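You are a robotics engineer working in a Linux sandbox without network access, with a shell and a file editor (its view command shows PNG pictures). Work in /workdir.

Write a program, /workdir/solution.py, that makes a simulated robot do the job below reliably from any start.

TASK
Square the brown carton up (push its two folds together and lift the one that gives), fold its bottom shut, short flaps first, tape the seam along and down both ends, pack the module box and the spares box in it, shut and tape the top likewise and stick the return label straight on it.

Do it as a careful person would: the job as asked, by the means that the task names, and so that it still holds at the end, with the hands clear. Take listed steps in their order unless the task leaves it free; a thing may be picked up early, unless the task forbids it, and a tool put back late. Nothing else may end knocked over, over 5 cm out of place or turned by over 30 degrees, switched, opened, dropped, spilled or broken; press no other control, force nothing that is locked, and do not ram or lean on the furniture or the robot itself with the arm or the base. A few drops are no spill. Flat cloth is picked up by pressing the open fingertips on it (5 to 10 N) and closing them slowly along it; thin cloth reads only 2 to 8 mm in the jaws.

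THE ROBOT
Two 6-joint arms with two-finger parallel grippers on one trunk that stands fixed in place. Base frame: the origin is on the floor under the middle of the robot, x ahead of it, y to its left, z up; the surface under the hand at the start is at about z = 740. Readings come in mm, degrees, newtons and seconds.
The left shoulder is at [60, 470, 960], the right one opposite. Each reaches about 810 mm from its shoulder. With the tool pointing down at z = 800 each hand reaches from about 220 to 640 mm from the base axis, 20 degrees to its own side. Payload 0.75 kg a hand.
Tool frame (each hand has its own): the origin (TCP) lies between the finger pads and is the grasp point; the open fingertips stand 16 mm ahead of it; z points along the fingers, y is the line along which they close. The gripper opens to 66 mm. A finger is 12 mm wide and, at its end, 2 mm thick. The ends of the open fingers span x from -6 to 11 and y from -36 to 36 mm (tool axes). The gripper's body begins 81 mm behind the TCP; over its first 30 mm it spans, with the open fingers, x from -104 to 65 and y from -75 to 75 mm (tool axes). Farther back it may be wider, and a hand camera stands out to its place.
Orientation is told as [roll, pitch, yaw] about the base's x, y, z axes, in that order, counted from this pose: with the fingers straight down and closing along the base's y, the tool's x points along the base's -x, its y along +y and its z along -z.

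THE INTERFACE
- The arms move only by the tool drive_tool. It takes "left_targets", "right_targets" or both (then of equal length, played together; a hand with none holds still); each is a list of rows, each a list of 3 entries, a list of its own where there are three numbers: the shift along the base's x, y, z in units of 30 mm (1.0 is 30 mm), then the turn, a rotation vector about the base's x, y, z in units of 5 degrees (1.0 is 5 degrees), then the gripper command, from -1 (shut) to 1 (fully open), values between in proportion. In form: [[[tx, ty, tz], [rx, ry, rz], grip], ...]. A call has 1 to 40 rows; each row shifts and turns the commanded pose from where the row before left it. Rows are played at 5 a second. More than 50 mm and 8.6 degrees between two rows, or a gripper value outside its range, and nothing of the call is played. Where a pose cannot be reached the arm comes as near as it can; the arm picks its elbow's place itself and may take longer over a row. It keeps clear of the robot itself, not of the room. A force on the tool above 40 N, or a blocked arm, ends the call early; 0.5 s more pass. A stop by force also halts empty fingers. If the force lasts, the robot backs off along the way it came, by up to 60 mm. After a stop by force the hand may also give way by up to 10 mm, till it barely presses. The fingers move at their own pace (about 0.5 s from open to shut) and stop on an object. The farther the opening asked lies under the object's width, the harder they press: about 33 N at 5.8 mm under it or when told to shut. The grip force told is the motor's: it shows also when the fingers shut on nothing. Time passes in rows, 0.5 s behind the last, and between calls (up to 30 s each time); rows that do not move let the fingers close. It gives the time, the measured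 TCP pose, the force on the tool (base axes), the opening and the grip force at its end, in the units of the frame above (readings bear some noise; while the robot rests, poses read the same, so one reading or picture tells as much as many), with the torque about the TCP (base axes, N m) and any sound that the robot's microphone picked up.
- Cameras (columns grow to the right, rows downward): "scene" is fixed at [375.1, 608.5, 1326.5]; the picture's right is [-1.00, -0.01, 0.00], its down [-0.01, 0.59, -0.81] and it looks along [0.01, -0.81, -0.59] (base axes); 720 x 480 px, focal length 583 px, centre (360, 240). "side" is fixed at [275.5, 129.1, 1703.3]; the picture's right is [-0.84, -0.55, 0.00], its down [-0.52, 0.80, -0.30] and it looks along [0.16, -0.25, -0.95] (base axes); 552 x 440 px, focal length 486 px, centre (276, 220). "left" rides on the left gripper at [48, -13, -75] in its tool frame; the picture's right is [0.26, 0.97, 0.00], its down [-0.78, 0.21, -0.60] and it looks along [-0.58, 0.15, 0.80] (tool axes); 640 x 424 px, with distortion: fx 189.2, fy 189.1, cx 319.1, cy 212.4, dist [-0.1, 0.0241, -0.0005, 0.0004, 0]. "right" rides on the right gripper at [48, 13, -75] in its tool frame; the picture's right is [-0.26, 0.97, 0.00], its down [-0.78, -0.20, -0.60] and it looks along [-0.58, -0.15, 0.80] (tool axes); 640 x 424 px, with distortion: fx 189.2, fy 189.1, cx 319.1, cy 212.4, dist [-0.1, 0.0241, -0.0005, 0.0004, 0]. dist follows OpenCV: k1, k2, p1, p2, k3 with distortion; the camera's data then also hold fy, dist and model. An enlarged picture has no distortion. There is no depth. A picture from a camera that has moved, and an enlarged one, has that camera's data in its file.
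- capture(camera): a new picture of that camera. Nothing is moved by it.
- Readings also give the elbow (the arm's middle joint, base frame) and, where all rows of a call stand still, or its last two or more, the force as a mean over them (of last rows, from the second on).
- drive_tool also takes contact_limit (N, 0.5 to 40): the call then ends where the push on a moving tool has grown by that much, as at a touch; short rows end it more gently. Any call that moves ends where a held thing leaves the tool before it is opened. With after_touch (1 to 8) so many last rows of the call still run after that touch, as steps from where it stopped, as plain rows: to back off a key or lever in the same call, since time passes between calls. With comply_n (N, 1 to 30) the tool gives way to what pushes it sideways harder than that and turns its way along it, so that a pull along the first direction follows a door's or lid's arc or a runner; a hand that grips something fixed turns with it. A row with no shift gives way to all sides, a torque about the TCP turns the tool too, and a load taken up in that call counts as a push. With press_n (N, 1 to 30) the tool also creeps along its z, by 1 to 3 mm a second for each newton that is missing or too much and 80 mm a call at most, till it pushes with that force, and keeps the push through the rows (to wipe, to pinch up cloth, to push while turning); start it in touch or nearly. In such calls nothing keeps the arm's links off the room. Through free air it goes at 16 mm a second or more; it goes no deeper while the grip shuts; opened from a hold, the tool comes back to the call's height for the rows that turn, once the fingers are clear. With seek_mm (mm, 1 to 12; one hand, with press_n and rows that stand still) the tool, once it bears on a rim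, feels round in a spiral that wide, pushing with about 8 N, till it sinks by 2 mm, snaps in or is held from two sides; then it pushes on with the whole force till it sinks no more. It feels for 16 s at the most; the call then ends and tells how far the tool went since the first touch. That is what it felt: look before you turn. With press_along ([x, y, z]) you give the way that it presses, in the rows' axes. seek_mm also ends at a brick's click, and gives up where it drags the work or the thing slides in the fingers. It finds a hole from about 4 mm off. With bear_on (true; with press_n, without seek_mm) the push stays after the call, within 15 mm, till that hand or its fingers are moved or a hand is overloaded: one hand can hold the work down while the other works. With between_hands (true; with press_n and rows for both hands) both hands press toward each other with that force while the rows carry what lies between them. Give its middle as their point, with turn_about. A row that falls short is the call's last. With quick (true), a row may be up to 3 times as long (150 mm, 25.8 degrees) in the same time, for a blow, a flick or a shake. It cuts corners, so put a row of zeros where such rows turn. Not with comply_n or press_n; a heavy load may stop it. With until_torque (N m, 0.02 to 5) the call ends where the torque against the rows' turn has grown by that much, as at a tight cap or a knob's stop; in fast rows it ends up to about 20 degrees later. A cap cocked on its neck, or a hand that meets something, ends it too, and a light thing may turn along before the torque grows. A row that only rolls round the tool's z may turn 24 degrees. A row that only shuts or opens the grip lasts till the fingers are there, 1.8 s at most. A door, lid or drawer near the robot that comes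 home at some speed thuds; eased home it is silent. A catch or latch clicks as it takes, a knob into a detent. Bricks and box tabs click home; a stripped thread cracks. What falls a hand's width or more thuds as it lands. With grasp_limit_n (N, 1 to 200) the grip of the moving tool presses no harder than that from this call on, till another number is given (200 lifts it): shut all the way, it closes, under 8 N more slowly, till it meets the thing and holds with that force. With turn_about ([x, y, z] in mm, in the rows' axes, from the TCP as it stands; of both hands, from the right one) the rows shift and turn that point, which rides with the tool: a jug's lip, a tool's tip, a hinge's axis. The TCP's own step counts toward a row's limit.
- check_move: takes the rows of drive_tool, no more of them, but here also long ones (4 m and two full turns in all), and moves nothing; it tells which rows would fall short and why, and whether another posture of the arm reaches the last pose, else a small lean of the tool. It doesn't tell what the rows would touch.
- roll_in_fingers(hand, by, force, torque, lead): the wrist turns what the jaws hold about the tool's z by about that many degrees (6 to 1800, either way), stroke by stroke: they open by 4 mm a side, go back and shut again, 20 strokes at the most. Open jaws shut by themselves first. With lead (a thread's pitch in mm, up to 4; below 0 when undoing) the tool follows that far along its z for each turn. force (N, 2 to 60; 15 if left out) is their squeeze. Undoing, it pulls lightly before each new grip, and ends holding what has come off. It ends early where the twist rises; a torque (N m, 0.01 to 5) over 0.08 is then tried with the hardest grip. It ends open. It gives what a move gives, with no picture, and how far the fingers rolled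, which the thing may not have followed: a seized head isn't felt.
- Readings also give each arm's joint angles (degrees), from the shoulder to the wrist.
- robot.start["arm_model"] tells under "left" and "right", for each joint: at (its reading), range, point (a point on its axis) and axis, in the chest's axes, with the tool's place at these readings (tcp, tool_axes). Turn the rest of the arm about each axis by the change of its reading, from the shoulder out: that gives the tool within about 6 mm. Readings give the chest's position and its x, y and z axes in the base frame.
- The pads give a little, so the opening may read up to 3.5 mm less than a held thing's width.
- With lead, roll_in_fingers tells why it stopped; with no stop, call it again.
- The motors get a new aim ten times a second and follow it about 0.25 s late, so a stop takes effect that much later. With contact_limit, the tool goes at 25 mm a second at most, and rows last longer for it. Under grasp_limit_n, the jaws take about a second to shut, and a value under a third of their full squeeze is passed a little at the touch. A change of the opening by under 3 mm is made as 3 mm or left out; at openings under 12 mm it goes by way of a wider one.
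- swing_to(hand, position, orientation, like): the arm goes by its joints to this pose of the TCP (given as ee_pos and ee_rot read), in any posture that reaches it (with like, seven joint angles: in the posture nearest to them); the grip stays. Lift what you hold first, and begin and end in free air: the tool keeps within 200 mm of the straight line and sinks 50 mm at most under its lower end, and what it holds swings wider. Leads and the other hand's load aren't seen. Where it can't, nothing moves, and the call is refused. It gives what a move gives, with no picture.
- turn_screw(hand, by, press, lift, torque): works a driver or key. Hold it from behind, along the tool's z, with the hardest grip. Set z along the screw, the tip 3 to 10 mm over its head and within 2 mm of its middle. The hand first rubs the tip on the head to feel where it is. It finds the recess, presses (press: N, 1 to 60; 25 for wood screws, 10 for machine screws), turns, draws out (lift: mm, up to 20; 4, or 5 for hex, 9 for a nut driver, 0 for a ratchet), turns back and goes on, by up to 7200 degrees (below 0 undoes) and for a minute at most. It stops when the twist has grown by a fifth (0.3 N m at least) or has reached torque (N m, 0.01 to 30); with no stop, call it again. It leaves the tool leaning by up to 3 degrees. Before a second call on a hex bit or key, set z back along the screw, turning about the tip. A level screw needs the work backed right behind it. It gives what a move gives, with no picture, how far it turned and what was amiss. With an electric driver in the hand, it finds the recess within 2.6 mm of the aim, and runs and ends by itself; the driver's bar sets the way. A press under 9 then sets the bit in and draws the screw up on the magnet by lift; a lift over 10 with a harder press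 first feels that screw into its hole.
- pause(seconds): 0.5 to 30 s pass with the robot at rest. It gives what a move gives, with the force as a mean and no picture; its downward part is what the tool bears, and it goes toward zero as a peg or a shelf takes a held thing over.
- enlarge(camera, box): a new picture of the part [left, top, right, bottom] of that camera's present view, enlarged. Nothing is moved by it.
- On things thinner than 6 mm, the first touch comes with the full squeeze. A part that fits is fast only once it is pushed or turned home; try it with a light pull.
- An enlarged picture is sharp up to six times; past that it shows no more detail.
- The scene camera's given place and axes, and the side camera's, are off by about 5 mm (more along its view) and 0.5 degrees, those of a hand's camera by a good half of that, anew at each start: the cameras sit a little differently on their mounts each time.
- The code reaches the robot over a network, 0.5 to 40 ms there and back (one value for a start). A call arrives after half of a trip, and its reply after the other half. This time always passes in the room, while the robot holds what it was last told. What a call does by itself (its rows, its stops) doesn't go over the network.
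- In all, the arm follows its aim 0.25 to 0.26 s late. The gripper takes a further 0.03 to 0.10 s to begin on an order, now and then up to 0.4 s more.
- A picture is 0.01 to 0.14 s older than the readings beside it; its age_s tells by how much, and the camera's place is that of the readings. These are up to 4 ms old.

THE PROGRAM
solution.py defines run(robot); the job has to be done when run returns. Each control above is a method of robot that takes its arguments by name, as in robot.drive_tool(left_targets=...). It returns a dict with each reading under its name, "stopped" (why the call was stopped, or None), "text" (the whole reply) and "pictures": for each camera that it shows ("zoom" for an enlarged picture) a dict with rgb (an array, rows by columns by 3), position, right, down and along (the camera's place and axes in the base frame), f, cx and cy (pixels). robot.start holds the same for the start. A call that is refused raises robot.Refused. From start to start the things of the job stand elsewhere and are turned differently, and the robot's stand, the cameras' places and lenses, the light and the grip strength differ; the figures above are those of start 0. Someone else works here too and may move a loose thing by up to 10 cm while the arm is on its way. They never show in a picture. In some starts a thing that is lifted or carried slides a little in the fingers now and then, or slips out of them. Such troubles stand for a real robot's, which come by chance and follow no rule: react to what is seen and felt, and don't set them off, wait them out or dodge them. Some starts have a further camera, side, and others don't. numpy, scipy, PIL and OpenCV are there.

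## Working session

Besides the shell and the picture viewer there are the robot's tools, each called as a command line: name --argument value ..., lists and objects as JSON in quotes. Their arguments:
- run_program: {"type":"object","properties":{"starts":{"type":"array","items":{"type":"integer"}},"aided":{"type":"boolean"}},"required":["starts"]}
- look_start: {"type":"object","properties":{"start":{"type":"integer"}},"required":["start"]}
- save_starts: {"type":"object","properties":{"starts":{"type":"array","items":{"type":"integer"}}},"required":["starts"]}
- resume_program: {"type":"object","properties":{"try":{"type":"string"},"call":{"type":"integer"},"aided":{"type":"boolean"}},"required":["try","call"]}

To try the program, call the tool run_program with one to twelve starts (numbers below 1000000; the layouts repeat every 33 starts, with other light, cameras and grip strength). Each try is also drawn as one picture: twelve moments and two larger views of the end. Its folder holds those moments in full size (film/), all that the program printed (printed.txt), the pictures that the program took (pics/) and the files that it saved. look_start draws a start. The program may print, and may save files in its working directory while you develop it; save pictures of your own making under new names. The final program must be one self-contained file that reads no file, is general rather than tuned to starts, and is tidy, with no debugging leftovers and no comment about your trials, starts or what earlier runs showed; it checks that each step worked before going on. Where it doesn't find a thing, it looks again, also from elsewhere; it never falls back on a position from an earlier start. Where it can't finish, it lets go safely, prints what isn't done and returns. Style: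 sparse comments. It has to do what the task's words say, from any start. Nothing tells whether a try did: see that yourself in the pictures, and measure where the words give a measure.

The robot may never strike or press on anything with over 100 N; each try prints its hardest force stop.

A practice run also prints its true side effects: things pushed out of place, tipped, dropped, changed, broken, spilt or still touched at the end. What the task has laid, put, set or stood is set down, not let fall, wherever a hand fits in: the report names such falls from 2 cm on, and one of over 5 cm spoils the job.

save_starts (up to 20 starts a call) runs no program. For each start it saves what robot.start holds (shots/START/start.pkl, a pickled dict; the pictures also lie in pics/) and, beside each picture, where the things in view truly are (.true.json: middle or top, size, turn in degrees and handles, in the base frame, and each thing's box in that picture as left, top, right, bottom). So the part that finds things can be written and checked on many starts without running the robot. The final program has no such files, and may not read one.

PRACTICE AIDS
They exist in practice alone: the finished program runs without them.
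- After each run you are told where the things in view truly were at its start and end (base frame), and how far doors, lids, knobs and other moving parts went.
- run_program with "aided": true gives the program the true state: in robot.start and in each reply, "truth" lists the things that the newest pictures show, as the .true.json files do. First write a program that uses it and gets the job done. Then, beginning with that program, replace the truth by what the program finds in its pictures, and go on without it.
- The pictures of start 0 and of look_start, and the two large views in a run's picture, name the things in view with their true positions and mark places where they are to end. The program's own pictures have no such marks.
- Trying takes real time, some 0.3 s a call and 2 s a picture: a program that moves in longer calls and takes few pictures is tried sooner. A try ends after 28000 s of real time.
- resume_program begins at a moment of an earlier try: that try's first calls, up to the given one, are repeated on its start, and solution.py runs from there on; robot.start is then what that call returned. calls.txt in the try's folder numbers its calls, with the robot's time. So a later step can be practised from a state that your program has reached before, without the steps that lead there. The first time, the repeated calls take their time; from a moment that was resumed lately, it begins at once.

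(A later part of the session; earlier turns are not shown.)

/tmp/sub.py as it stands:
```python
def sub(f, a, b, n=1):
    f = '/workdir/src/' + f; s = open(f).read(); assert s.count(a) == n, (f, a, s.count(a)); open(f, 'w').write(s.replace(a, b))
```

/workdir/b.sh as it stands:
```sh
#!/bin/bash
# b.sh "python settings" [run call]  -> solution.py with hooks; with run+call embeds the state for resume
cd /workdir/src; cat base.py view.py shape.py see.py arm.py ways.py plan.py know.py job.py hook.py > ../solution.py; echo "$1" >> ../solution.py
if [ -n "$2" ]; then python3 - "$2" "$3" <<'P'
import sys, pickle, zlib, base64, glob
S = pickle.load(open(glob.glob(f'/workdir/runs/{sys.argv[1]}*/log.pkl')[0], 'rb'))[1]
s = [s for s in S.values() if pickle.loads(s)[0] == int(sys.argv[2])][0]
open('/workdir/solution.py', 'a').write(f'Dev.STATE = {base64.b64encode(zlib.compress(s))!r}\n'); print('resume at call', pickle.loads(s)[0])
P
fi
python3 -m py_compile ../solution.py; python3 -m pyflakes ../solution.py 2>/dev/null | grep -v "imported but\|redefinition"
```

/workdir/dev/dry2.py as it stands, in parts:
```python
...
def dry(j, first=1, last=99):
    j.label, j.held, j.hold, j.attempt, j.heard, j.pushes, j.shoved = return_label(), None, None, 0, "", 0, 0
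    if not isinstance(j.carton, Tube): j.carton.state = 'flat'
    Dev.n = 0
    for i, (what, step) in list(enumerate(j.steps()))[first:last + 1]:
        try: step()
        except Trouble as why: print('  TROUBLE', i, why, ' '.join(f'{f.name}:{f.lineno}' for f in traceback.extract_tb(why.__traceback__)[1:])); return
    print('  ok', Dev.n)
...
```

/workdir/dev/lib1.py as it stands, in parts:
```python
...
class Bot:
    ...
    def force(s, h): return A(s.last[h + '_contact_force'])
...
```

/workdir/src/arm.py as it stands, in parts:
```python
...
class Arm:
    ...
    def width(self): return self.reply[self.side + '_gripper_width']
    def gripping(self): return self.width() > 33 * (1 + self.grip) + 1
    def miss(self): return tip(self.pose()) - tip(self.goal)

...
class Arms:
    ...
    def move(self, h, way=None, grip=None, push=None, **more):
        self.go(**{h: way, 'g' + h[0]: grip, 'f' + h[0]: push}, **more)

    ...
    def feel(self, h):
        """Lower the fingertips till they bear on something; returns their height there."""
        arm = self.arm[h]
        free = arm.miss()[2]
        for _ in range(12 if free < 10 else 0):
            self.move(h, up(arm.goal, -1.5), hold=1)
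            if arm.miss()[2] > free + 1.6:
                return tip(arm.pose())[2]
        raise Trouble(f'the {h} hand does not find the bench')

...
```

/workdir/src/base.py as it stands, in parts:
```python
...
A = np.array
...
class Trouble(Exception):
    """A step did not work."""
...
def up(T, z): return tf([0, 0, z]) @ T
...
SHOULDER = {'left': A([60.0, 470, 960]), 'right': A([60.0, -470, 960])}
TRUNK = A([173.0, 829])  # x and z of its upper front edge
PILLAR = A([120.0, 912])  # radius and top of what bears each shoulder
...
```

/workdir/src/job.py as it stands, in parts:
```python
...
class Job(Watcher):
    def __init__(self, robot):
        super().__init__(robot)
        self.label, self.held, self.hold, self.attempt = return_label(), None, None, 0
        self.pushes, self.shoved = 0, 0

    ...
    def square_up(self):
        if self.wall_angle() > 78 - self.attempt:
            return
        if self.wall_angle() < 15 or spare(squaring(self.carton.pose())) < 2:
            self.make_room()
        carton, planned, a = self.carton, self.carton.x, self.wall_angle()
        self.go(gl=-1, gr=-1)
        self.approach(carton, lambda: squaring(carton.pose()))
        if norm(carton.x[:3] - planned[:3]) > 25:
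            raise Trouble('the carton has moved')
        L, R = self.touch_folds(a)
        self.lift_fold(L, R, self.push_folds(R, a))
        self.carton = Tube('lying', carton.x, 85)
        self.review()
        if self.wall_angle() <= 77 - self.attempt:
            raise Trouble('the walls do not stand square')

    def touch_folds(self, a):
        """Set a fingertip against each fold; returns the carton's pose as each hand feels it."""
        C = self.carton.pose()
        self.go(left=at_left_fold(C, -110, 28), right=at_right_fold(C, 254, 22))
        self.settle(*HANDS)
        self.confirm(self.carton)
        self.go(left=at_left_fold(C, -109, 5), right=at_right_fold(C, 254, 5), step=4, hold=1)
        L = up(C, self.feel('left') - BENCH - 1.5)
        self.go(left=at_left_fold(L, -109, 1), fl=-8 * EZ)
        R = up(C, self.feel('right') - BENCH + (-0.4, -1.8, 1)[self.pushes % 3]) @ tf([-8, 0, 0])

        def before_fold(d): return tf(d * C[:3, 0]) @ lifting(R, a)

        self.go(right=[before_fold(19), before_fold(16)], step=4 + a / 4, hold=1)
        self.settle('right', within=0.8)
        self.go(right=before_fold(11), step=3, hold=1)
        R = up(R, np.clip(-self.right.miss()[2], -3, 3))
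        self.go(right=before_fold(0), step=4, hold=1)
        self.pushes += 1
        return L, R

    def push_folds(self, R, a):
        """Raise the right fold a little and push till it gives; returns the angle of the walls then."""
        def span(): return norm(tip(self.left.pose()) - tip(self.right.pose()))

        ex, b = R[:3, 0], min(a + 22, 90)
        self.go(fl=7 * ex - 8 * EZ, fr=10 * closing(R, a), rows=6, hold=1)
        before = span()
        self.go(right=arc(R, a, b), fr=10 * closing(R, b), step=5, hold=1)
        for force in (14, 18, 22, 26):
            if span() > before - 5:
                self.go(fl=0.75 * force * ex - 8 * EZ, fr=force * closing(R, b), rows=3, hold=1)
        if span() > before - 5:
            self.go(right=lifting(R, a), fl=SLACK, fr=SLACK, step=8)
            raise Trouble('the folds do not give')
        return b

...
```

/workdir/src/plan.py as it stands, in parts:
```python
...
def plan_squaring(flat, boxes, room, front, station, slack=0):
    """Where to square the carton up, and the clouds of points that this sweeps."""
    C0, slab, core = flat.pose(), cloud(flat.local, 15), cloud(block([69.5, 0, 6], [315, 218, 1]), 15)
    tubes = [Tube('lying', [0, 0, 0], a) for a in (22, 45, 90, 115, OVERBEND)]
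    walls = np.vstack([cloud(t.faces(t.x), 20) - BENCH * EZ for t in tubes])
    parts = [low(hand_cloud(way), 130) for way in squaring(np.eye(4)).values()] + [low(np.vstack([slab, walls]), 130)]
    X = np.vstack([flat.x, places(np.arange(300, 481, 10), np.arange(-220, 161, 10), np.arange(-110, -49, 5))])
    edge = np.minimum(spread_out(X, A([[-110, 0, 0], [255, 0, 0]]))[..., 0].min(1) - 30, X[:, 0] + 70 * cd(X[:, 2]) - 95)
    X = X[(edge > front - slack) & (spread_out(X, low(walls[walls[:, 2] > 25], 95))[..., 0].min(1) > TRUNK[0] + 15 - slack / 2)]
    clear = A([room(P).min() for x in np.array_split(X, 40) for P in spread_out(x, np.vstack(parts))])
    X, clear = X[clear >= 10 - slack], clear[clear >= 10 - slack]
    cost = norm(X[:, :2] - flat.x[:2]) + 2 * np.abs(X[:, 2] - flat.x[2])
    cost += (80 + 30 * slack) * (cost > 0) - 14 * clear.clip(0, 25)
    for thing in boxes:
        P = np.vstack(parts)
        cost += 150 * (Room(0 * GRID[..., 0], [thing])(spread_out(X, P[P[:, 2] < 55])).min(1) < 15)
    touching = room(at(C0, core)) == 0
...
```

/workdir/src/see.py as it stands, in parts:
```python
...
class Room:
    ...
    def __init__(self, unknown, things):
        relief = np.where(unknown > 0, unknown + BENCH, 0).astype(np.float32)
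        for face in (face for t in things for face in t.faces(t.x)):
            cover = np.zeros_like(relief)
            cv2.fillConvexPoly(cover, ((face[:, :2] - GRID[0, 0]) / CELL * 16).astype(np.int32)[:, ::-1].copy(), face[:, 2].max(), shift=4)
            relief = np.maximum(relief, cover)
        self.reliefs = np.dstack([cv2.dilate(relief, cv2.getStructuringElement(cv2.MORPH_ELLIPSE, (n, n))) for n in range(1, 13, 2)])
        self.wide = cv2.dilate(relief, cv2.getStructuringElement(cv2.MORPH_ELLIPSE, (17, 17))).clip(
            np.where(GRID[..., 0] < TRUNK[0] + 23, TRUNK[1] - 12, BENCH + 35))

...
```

```bash
cd /workdir/src; PYTHONPATH=/tmp python3 - <<'E'
from sub import sub
sub('base.py', 'TRUNK = A([173.0, 829])', 'TRUNK = A([171.0, 829])')
sub('plan.py', 'TRUNK[0] + 15', 'TRUNK[0] + 17')
sub('see.py', 'TRUNK[0] + 23', 'TRUNK[0] + 25')
E
cd ..; ./b.sh "Dev.tries = 4; Dev.last = 7" 127_start58 411
```

```text
resume at call 411
```

resume_program --try "runs/127_start58" --call 411 --aided true

```text
start 58: the program ran to its end; ended at 1041 s after 138 calls; force stops 0; side effects: none; picture: runs/130_start58/film.png
truly, at the start (base frame, mm): brown carton middle [320.0, 15.0, 742.0], turned -103.0 degrees; module box middle [320.0, 196.0, 755.0], turned -2.0 degrees; brown carton inside top [279.0, 25.0, 813.0], turned -103.0 degrees; spares box middle [300.0, 300.0, 756.0], turned -22.0 degrees; return label middle [462.0, 329.0, 815.0], turned -106.0 degrees; brown carton left wall middle [327.0, 45.0, 748.0], turned to 2.0 degrees (shut 90.0, open 0.0); brown carton left bottom flap middle [249.0, 62.0, 748.0], turned to 0.0 degrees (shut 90.0, open 0.0); brown carton front bottom flap middle [239.0, 34.0, 742.0],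 turned to 0.0 degrees (shut 90.0, open 0.0); brown carton left top flap middle [405.0, 28.0, 748.0], turned to 0.0 degrees (shut 90.0, open 0.0); brown carton front top flap middle [402.0, -3.0, 742.0], turned to 0.0 degrees (shut 90.0, open 0.0); brown carton back wall middle [290.0, -121.0, 751.0], turned to 178.0 degrees (shut 90.0, open 0.0); guide pin middle [390.0, 510.0, 753.0], turned -87.0 degrees; brown carton back bottom flap middle [208.0, -103.0, 751.0], turned to 0.0 degrees (shut 90.0, open 0.0); power socket middle [325.0, 510.0, 749.0], turned 3.0 degrees; guide pin middle [450.0, 510.0, 753.0], turned -95.0 degrees; capacitor middle [320.0, 565.0, 753.0], turned -95.0 degrees
truly, at the end (base frame, mm): brown carton middle [427.0, -84.0, 790.0], turned -48.0 degrees; module box middle [371.0, -131.0, 762.0], turned -48.0 degrees; brown carton inside top [373.0, -131.0, 748.0], turned -48.0 degrees; spares box middle [371.0, -130.0, 793.0], turned -49.0 degrees; return label middle [462.0, 329.0, 815.0], turned -106.0 degrees; brown carton left top flap middle [304.0, -54.0, 870.0], turned to -0.0 degrees (shut 90.0, open 0.0); brown carton front top flap middle [438.0, -73.0, 870.0], turned to -26.5 degrees (shut 90.0, open 0.0); brown carton back top flap middle [304.0, -187.0, 870.0], turned to -27.4 degrees (shut 90.0, open 0.0); brown carton right top flap middle [439.0, -206.0, 870.0], turned to -0.1 degrees (shut 90.0, open 0.0); brown carton back wall middle [316.0, -176.0, 790.0], turned to 88.4 degrees (shut 90.0, open 0.0); brown carton left wall middle [304.0, -54.0, 790.0], turned to 91.6 degrees (shut 90.0, open 0.0); brown carton right wall middle [439.0, -206.0, 790.0], turned to 91.6 degrees (shut 90.0, open 0.0); brown carton left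 bottom flap middle [327.0, -81.0, 746.0], turned to 89.9 degrees (shut 90.0, open 0.0); brown carton front bottom flap middle [400.0, -107.0, 742.0], turned to 90.2 degrees (shut 90.0, open 0.0); brown carton back bottom flap middle [343.0, -152.0, 742.0], turned to 90.2 degrees (shut 90.0, open 0.0); brown carton right bottom flap middle [416.0, -179.0, 746.0], turned to 89.9 degrees (shut 90.0, open 0.0)
truly, parts that move: brown carton left wall turns from 90 (shut) to 0 (open) degrees: 2 at the start, 2 to 135 on the way, 91.6 at the end; brown carton left bottom flap turns from 90 (shut) to 0 (open) degrees: 0 at the start, 0 to 104.7 on the way, 89.9 at the end; brown carton front bottom flap turns from 90 (shut) to 0 (open) degrees: 0 at the start, 0 to 90.4 on the way, 90.2 at the end; brown carton left top flap turns from 90 (shut) to 0 (open) degrees: 0 at the start, 0 to 0 on the way, -0 at the end; brown carton front top flap turns from 90 (shut) to 0 (open) degrees: 0 at the start, -56.9 to 7.5 on the way, -26.5 at the end; brown carton back wall turns from 90 (shut) to 0 (open) degrees: 178 at the start, 45 to 178 on the way, 88.4 at the end; brown carton back bottom flap turns from 90 (shut) to 0 (open) degrees: 0 at the start, 0 to 90.4 on the way, 90.2 at the end; brown carton back top flap turns from 90 (shut) to 0 (open) degrees: 0 at the start, -58.4 to 2.9 on the way, -27.4 at the end
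```

```bash
cd /workdir; W=190 ./L 130_start58 411 470
```

```text
[411] STEP 6 packing the module box
[412] pack:1922 l [268 145 954] e[0 3 1] F[2 0 -3] o | r [276 -71 951] e[0 2 -2] 1d F[1 0 -1] w66.1
[415] SEE module box [335 36 -158] m0.95 s103 err [4 3 1] z755 t0
[416] draw_o:1524 l [268 145 954] e[0 3 1] F[0 1 0]
[417] draw_o:1525 l [363 72 823] e[0 0 -1] 1d F[0 0 3] | r [275 -72 951] e[0 2 -2] 1d F[2 2 -1] w66.1
[420] SEE module box [335 36 -158] m0.94 s92 err [4 3 1] z755 t0
[421] draw_o:1525 l [363 72 823] e[0 1 -1] F[-5 4 3]
[422] draw_o:1526 l [339 45 781] e[-2 1 0] F[-5 5 5]
[423] draw_o:1527 l [338 37 776] e[4 1 6] F[-8 11 11]
[424] draw_o:1528 l [339 35 775] e[4 -1 5] 1d F[-4 8 14]
[425] draw_o:1529 l [289 61 776] e[4 -1 6] 1d F[9 -6 4]
[426] draw_o:1530 l [311 100 820] e[-2 3 -4] 1d F[1 -1 -6]
[427] draw_o:1532 l [223 171 954] e[-1 0 1] F[5 -8 -1] | r [236 -53 952] e[-1 1 -1] F[-1 -2 -1] w66.1
[430] SEE module box [281 60 -158] m0.95 s87 err [3 4 0] z755 t0
[431] carry:1504 l [223 172 954] e[-1 1 1] F[2 -3 0] o
[432] grasp:1460 r [220 -87 927] e[0 -2 -1] F[1 0 4] w66.1
[433] grasp:1460 l [295 66 828] e[0 1 -1] F[0 -1 4] o
[436] SEE module box [282 60 -158] m0.94 s106 err [4 4 0] z755 t0
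[437] grasp:1460 l [294 68 827] e[-1 2 -2] F[-6 10 1] o
[438] grasp:1461 l [296 65 783] e[1 0 1] F[1 -1 4] o
[441] SEE module box [282 60 -158] m0.94 s85 err [4 4 0] z755 t0
[442] grasp:1464 l [297 65 755] e[1 -1 1] F[0 -2 4] o
[443] grasp:1467 l [297 66 755] e[1 0 1] F[0 0 6] w50.9
[444] lift:1476 l [297 66 827] e[1 1 -2] F[1 -1 -9] w50.9
[445] carry:1509 l [299 51 960] e[0 0 1] 1d F[-7 12 -5] w50.9
[447] HELD module box m0.80 [0.5 0.4 2 ] [0.2 0.4 0.1] err [4 3 -1] yaw 0 tilt 1
[448] carry:1515 l [299 51 961] e[0 -1 2] 1d F[-6 13 -5] w50.9
[449] set_do:1481 l [299 50 776] e[0 -1 2] F[1 -2 2] w50.9
[450] set_do:1483 l [298 52 755] e[-1 1 -1] F[0 0 3] w50.9
[451] set_do:1486 l [298 52 755] e[-1 1 -1] F[0 0 2] o
[452] set_do:1489 l [299 51 814] e[-1 0 -2] F[1 -1 -6] o
[453] carry:1519 l [298 50 957] e[-1 -1 -2] F[2 -2 -4] o
[454] park:1539 l [225 154 955] e[-2 -1 2] 1d F[4 -9 1] o
[455] park:1539 r [235 -71 952] e[0 -1 -1] F[-3 -8 -1] w66.1
[458] SEE module box [282 47 -158] m0.95 s89 err [2 4 0] z755 t0
[459] carry:1504 r [235 -70 952] e[0 -1 -1] F[-3 -6 -2] w66.1
[460] grasp:1460 l [208 186 929] e[-1 0 0] F[3 -8 -2] o | r [271 41 832] e[2 0 3] F[1 2 3] w66.1
[463] SEE module box [282 46 -158] m0.96 s106 err [2 3 0] z755 t0
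[464] grasp:1460 r [270 40 831] e[2 -1 2] F[1 3 2] w66.1
[465] grasp:1461 r [270 40 786] e[2 0 4] 1d F[1 2 4] w66.1
[466] grasp:1462 r [269 40 781] e[1 0 -1] F[-6 -14 2] w66.1
[469] SEE module box [282 46 -158] m0.95 s96 err [2 3 0] z755 t0
[470] grasp:1464 r [268 40 752] e[0 -1 -2] 1d F[0 1 4] w66.1
```

```bash
cd /workdir; cat /tmp/f.py; python3 /tmp/f.py 2>&1 | tail -50
```

```text
import re, glob, numpy as np
for f in sorted(glob.glob('/workdir/runs/11[3-9]_*/log.txt')) + sorted(glob.glob('/workdir/runs/12*/log.txt')):
    L = open(f).read().split('\n')
    for i, l in enumerate(L):
        if re.match(r'\[\d+\] push_f', l) and L[i - 1].split()[1].startswith('touch_'):
            T = []
            j = i - 1
            while L[j].split()[1].startswith('touch_') and ' l [' not in L[j]: T.append(L[j]); j -= 1
            T = T[::-1]
            g = lambda s: re.findall(r'r \[([^\]]*)\] e\[([^\]]*)\] \d+d F\[([^\]]*)\]', s)[0]
            lines = [t.split()[1] for t in T]
            felt = [t for t in T if t.split()[1] == lines[0]][-1]
            k = next(k for k in range(i, len(L)) if 'TROUBLE' in L[k] or 'STEP' in L[k])
            z0 = float(g(felt)[0].split()[2])
            print(f.split('/')[3], 'felt', z0, 'F', g(felt)[2].split()[2], 'dz', float(g(T[-1])[0].split()[2]) - z0, 'e', g(T[-1])[1], '| push', float(g(l)[0].split()[2]) - z0, g(l)[1], '| up', g(L[i + 1])[1] if 'push_f' in L[i + 1] and ' r [' in L[i+1] else '', '|', L[k][:50] if 'TROUBLE' in L[k] else 'ok')
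115_start14 felt 740.0 F 15 dz 7.0 e -2 -0 0 | push 8.0 -2 4 1 | up -3 2 -0 | ok
115_start18 felt 740.0 F 24 dz 8.0 e 1 -2 1 | push 9.0 1 1 2 | up -1 2 2 | ok
115_start20 felt 741.0 F 19 dz 4.0 e -2 0 -3 | push 5.0 1 3 -1 | up -1 1 -0 | [105] TROUBLE stopped in row 4 (left hand): the ar
115_start20 felt 740.0 F 17 dz 8.0 e -1 -1 -1 | push 9.0 -1 3 0 | up -1 2 1 | ok
115_start21 felt 739.0 F 21 dz 6.0 e -1 -1 -2 | push 6.0 -0 3 -1 | up -1 -0 -0 | [104] TROUBLE stopped in row 4 (left hand): the ar
115_start21 felt 740.0 F 11 dz 8.0 e 1 -1 -0 | push 9.0 -0 4 1 | up -1 -0 1 | ok
122_start22 felt 739.0 F 19 dz 7.0 e 0 -1 -1 | push 8.0 2 3 1 | up 1 2 2 | ok
122_start25 felt 740.0 F 15 dz 5.0 e -1 -2 -2 | push 6.0 -1 3 -1 | up 1 3 2 | ok
122_start47 felt 740.0 F 19 dz 6.0 e -0 -2 -1 | push 7.0 -3 3 -0 | up -4 1 1 | ok
122_start48 felt 740.0 F 17 dz 5.0 e -1 -1 -2 | push 7.0 -3 4 0 | up 0 -2 -0 | ok
122_start50 felt 740.0 F 11 dz 8.0 e -1 -1 1 | push 9.0 0 2 2 | up -1 3 3 | ok
122_start53 felt 740.0 F 22 dz 7.0 e 0 -0 -1 | push 8.0 1 4 0 | up 0 -1 3 | ok
126_start23 felt 740.0 F 12 dz 7.0 e 0 -1 0 | push 8.0 -3 5 1 | up 0 0 2 | ok
126_start26 felt 740.0 F 10 dz 8.0 e 0 1 1 | push 10.0 -2 3 3 | up -1 6 4 | ok
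126_start29 felt 739.0 F 18 dz 8.0 e 1 -1 1 | push 9.0 -1 2 2 | up -0 4 2 | ok
126_start30 felt 739.0 F 24 dz 9.0 e 1 0 2 | push 10.0 2 5 3 | up -3 10 4 | [115] TROUBLE the walls do not stand square square
126_start30 felt 739.0 F 24 dz 10.0 e 2 0 2 | push 10.0 3 3 2 | up -3 10 3 | [186] TROUBLE the walls do not stand square square
126_start30 felt 739.0 F 24 dz 8.0 e 1 0 2 | push 9.0 1 5 3 | up -1 2 4 | ok
126_start31 felt 739.0 F 15 dz 7.0 e -1 -1 -1 | push 7.0 -4 0 -1 | up -1 4 3 | ok
126_start32 felt 740.0 F 9 dz 6.0 e -0 -0 -1 | push 6.0 -5 2 -1 | up -1 5 4 | ok
127_start33 felt 741.0 F 20 dz 8.0 e 1 -1 -0 | push 9.0 2 1 1 | up 1 -0 3 | ok
127_start34 felt 743.0 F 4 dz 5.0 e -4 -2 -3 | push 7.0 -6 3 -1 | up -14 19 -0 | [118] TROUBLE the walls do not stand square square
127_start34 felt 741.0 F 5 dz 5.0 e 1 -1 1 | push 6.0 -2 3 1 | up -1 2 2 | ok
127_start35 felt 740.0 F 14 dz 8.0 e -0 -1 -0 | push 9.0 -3 3 1 | up -2 4 2 | ok
127_start36 felt 740.0 F 14 dz 6.0 e -1 -0 -0 | push 7.0 -2 2 1 | up -0 4 1 | ok
127_start58 felt 741.0 F 24 dz 6.0 e 0 -1 0 | push 7.0 1 3 1 | up -0 6 5 | ok
127_start81 felt 740.0 F 17 dz 6.0 e -1 -1 -2 | push 7.0 -2 3 -1 | up -1 1 1 | ok
127_start83 felt 740.0 F 10 dz 6.0 e -1 -1 -0 | push 7.0 2 4 1 | up 1 1 -1 | ok
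127_start84 felt 740.0 F 24 dz 4.0 e 0 -2 -1 | push 5.0 0 0 -0 | up 5 -5 1 | [75] TROUBLE the folds do not give square_up:1546 
127_start84 felt 740.0 F 18 dz 4.0 e -3 -2 -3 | push 7.0 -2 2 -0 | up 1 -3 1 | [137] TROUBLE the folds do not give square_up:1546
127_start84 felt 740.0 F 24 dz 5.0 e -1 -2 -1 | push 6.0 -2 1 0 | up -1 2 2 | ok
```

```bash
cd /workdir; grep "touch_" runs/127_start34/log.txt | cut -c1-150 | head -32; grep "touch_" runs/127_start84/log.txt | cut -c1-150 | head -18
```

```text
[80] MARK touch_folds
[81] touch_:1555 l [333 7 770] e[-2 2 2] 1d F[-3 4 6] w0.0 | r [415 -350 761] e[1 0 -1] 1d F[2 -0 3] w0.0
[82] touch_:1556 l [334 3 767] e[-1 -2 -1] 0d F[-4 6 5] w0.0
[83] touch_:1556 l [336 4 768] e[0 -1 -0] 0d F[4 -7 -8] w0.0 | r [413 -350 760] e[-1 0 -2] 0d F[12 0 -7] w0.0
[84] touch_:1556 l [335 6 767] e[-0 0 -1] 0d F[5 -8 -8] w0.0 | r [414 -350 761] e[-0 -0 -1] 0d F[-1 -1 -8] w0.0
[88] touch_:1558 l [337 5 745] e[2 1 0] 0d F[-4 5 6] w0.0 | r [414 -350 745] e[-0 0 0] 0d F[-7 -1 5] w0.0
[89] touch_:1559 l [338 5 744] e[2 1 0] 0d F[-3 5 5] w0.0
[90] touch_:1559 l [338 5 743] e[3 0 1] 1d F[-3 4 6] w0.0
[91] touch_:1559 l [338 6 741] e[2 1 0] 1d F[-4 5 6] w0.0
[92] touch_:1559 l [338 5 741] e[3 1 2] 1d F[-5 6 6] w0.0
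[93] touch_:1559 l [338 5 741] e[3 0 3] 1d F[-4 7 10] w0.0
[94] touch_:1560 l [339 5 741] e[3 0 1] 1d F[5 -5 0] w0.0
[95] touch_:1561 r [415 -350 744] e[1 0 1] 0d F[-6 -1 5] w0.0
[96] touch_:1561 r [415 -350 743] e[1 0 1] 0d F[-4 -0 5] w0.0
[97] touch_:1561 r [415 -349 743] e[1 1 2] 0d F[-5 -0 4] w0.0
[98] touch_:1565 r [416 -345 750] e[2 1 1] 1d F[6 0 -7] w0.0
[99] touch_:1566 r [415 -346 750] e[2 0 1] 1d F[7 0 -8] w0.0
[100] touch_:1566 r [414 -345 751] e[0 1 1] 0d F[5 1 -5] w0.0
[101] touch_:1566 r [412 -346 748] e[-1 -0 -1] 0d F[-1 -0 2] w0.0
[102] touch_:1567 r [411 -342 748] e[-2 -1 -1] 1d F[3 -1 2] w0.0
[103] touch_:1569 r [406 -332 748] e[-4 -2 -3] 1d F[8 0 -7] w0.0
[167] MARK touch_folds
[168] touch_:1555 l [331 14 769] e[-2 2 1] 1d F[-5 5 5] w0.0 | r [414 -343 761] e[0 0 -1] 0d F[4 -1 4] w0.0
[169] touch_:1556 l [332 11 768] e[-1 -1 0] 0d F[-4 4 6] w0.0
[170] touch_:1556 l [333 12 767] e[-0 -0 -1] 0d F[-1 -1 2] w0.0
[171] touch_:1556 r [414 -342 761] e[-0 1 -1] 0d F[10 1 -7] w0.0
[175] touch_:1558 l [335 12 746] e[2 1 1] 0d F[-3 4 6] w0.0 | r [410 -343 744] e[-3 -0 -1] 1d F[-8 -1 6] w0.0
[176] touch_:1559 l [335 12 744] e[2 1 0] 1d F[-3 5 6] w0.0
[177] touch_:1559 l [335 12 743] e[2 1 1] 0d F[-4 6 6] w0.0
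[178] touch_:1559 l [335 12 741] e[2 1 0] 1d F[-2 5 5] w0.0
[179] touch_:1559 l [335 11 741] e[2 0 2] 1d F[-4 7 9] w0.0
[180] touch_:1559 l [336 11 741] e[3 -0 3] 1d F[-3 6 9] w0.0
[48] MARK touch_folds
[49] touch_:1555 l [291 33 769] e[1 -1 1] 0d F[-3 5 4] w0.0 | r [287 -329 762] e[-4 0 0] 0d F[4 -1 3] w0.0
[50] touch_:1556 l [290 34 767] e[0 -0 -1] 0d F[1 -2 4] w0.0 | r [288 -331 760] e[-3 -1 -2] 0d F[-5 -1 4] w0.0
[51] touch_:1556 r [292 -329 764] e[2 1 2] 0d F[-2 1 -6] w0.0
[52] touch_:1556 r [290 -329 761] e[-0 1 -1] 0d F[2 -1 4] w0.0
[56] touch_:1558 l [291 31 746] e[1 -2 1] 1d F[-3 4 5] w0.0 | r [287 -330 743] e[-4 -0 -2] 1d F[-6 -0 6] w0.0
[57] touch_:1559 l [291 32 743] e[0 -2 -0] 0d F[-4 6 4] w0.0
[58] touch_:1559 l [290 32 742] e[0 -2 -0] 0d F[-3 5 6] w0.0
[59] touch_:1559 l [291 31 742] e[0 -2 1] 1d F[-5 6 8] w0.0
[60] touch_:1559 l [291 31 742] e[1 -3 3] 1d F[-4 7 11] w0.0
[61] touch_:1560 l [291 31 742] e[1 -3 0] 1d F[2 -4 -0] w0.0
[62] touch_:1561 r [290 -331 742] e[-1 -1 -1] 0d F[-2 -1 5] w0.0
[63] touch_:1561 r [290 -330 741] e[-1 -0 -1] 0d F[-4 -1 4] w0.0
[64] touch_:1561 r [289 -330 740] e[-2 -1 -0] 1d F[-7 -2 8] w0.0
[65] touch_:1561 r [289 -330 740] e[-1 -1 1] 1d F[-9 -8 24] w0.0
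[66] touch_:1565 r [291 -326 747] e[1 -0 0] 0d F[-1 -0 -4] w0.0
[67] touch_:1567 r [292 -321 748] e[1 -0 1] 0d F[-2 -2 -1] w0.0
[68] touch_:1569 r [291 -312 744] e[0 -2 -1] 1d F[-5 -4 6] w0.0
```

```bash
cd /workdir/src; PYTHONPATH=/tmp python3 - <<'E'
from sub import sub
sub('arm.py', '''        free = arm.miss()[2]
        for _ in range(12 if free < 10 else 0):
            self.move(h, up(arm.goal, -1.5), hold=1)
            if arm.miss()[2] > free + 1.6:
''', '''        free, friction = arm.miss()[2], arm.force()[2]
        for _ in range(12 if free < 10 else 0):
            self.move(h, up(arm.goal, -1.5), hold=1)
            if arm.miss()[2] > free + (1.6 if arm.force()[2] > friction + 3 else 3):
''')
sub('arm.py', '''    def gripping(self)''', '''    def force(self): return self.reply[self.side + '_contact_force']
    def gripping(self)''')
sub('job.py', 'self.pushes, self.shoved = 0, 0', 'self.fold_height, self.shoved = 0.0, 0')
sub('job.py', '(-0.4, -1.8, 1)[self.pushes % 3])', 'self.fold_height)')
sub('job.py', '''        self.pushes += 1
''', '')
sub('job.py', '''            raise Trouble('the folds do not give')''', '''            self.fold_height = min(self.fold_height + 1.5, 3)
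            raise Trouble('the folds do not give')''')
sub('job.py', '''            raise Trouble('the walls do not stand square')''', '''            self.fold_height = max(self.fold_height - 1.5, -3)
            raise Trouble('the walls do not stand square')''')
E
cd ..; sed -i 's/j.pushes, j.shoved = /j.fold_height, j.shoved = /' dev/dry2.py; ./b.sh "Dev.tries = 8"
```

```text
(no output)
```

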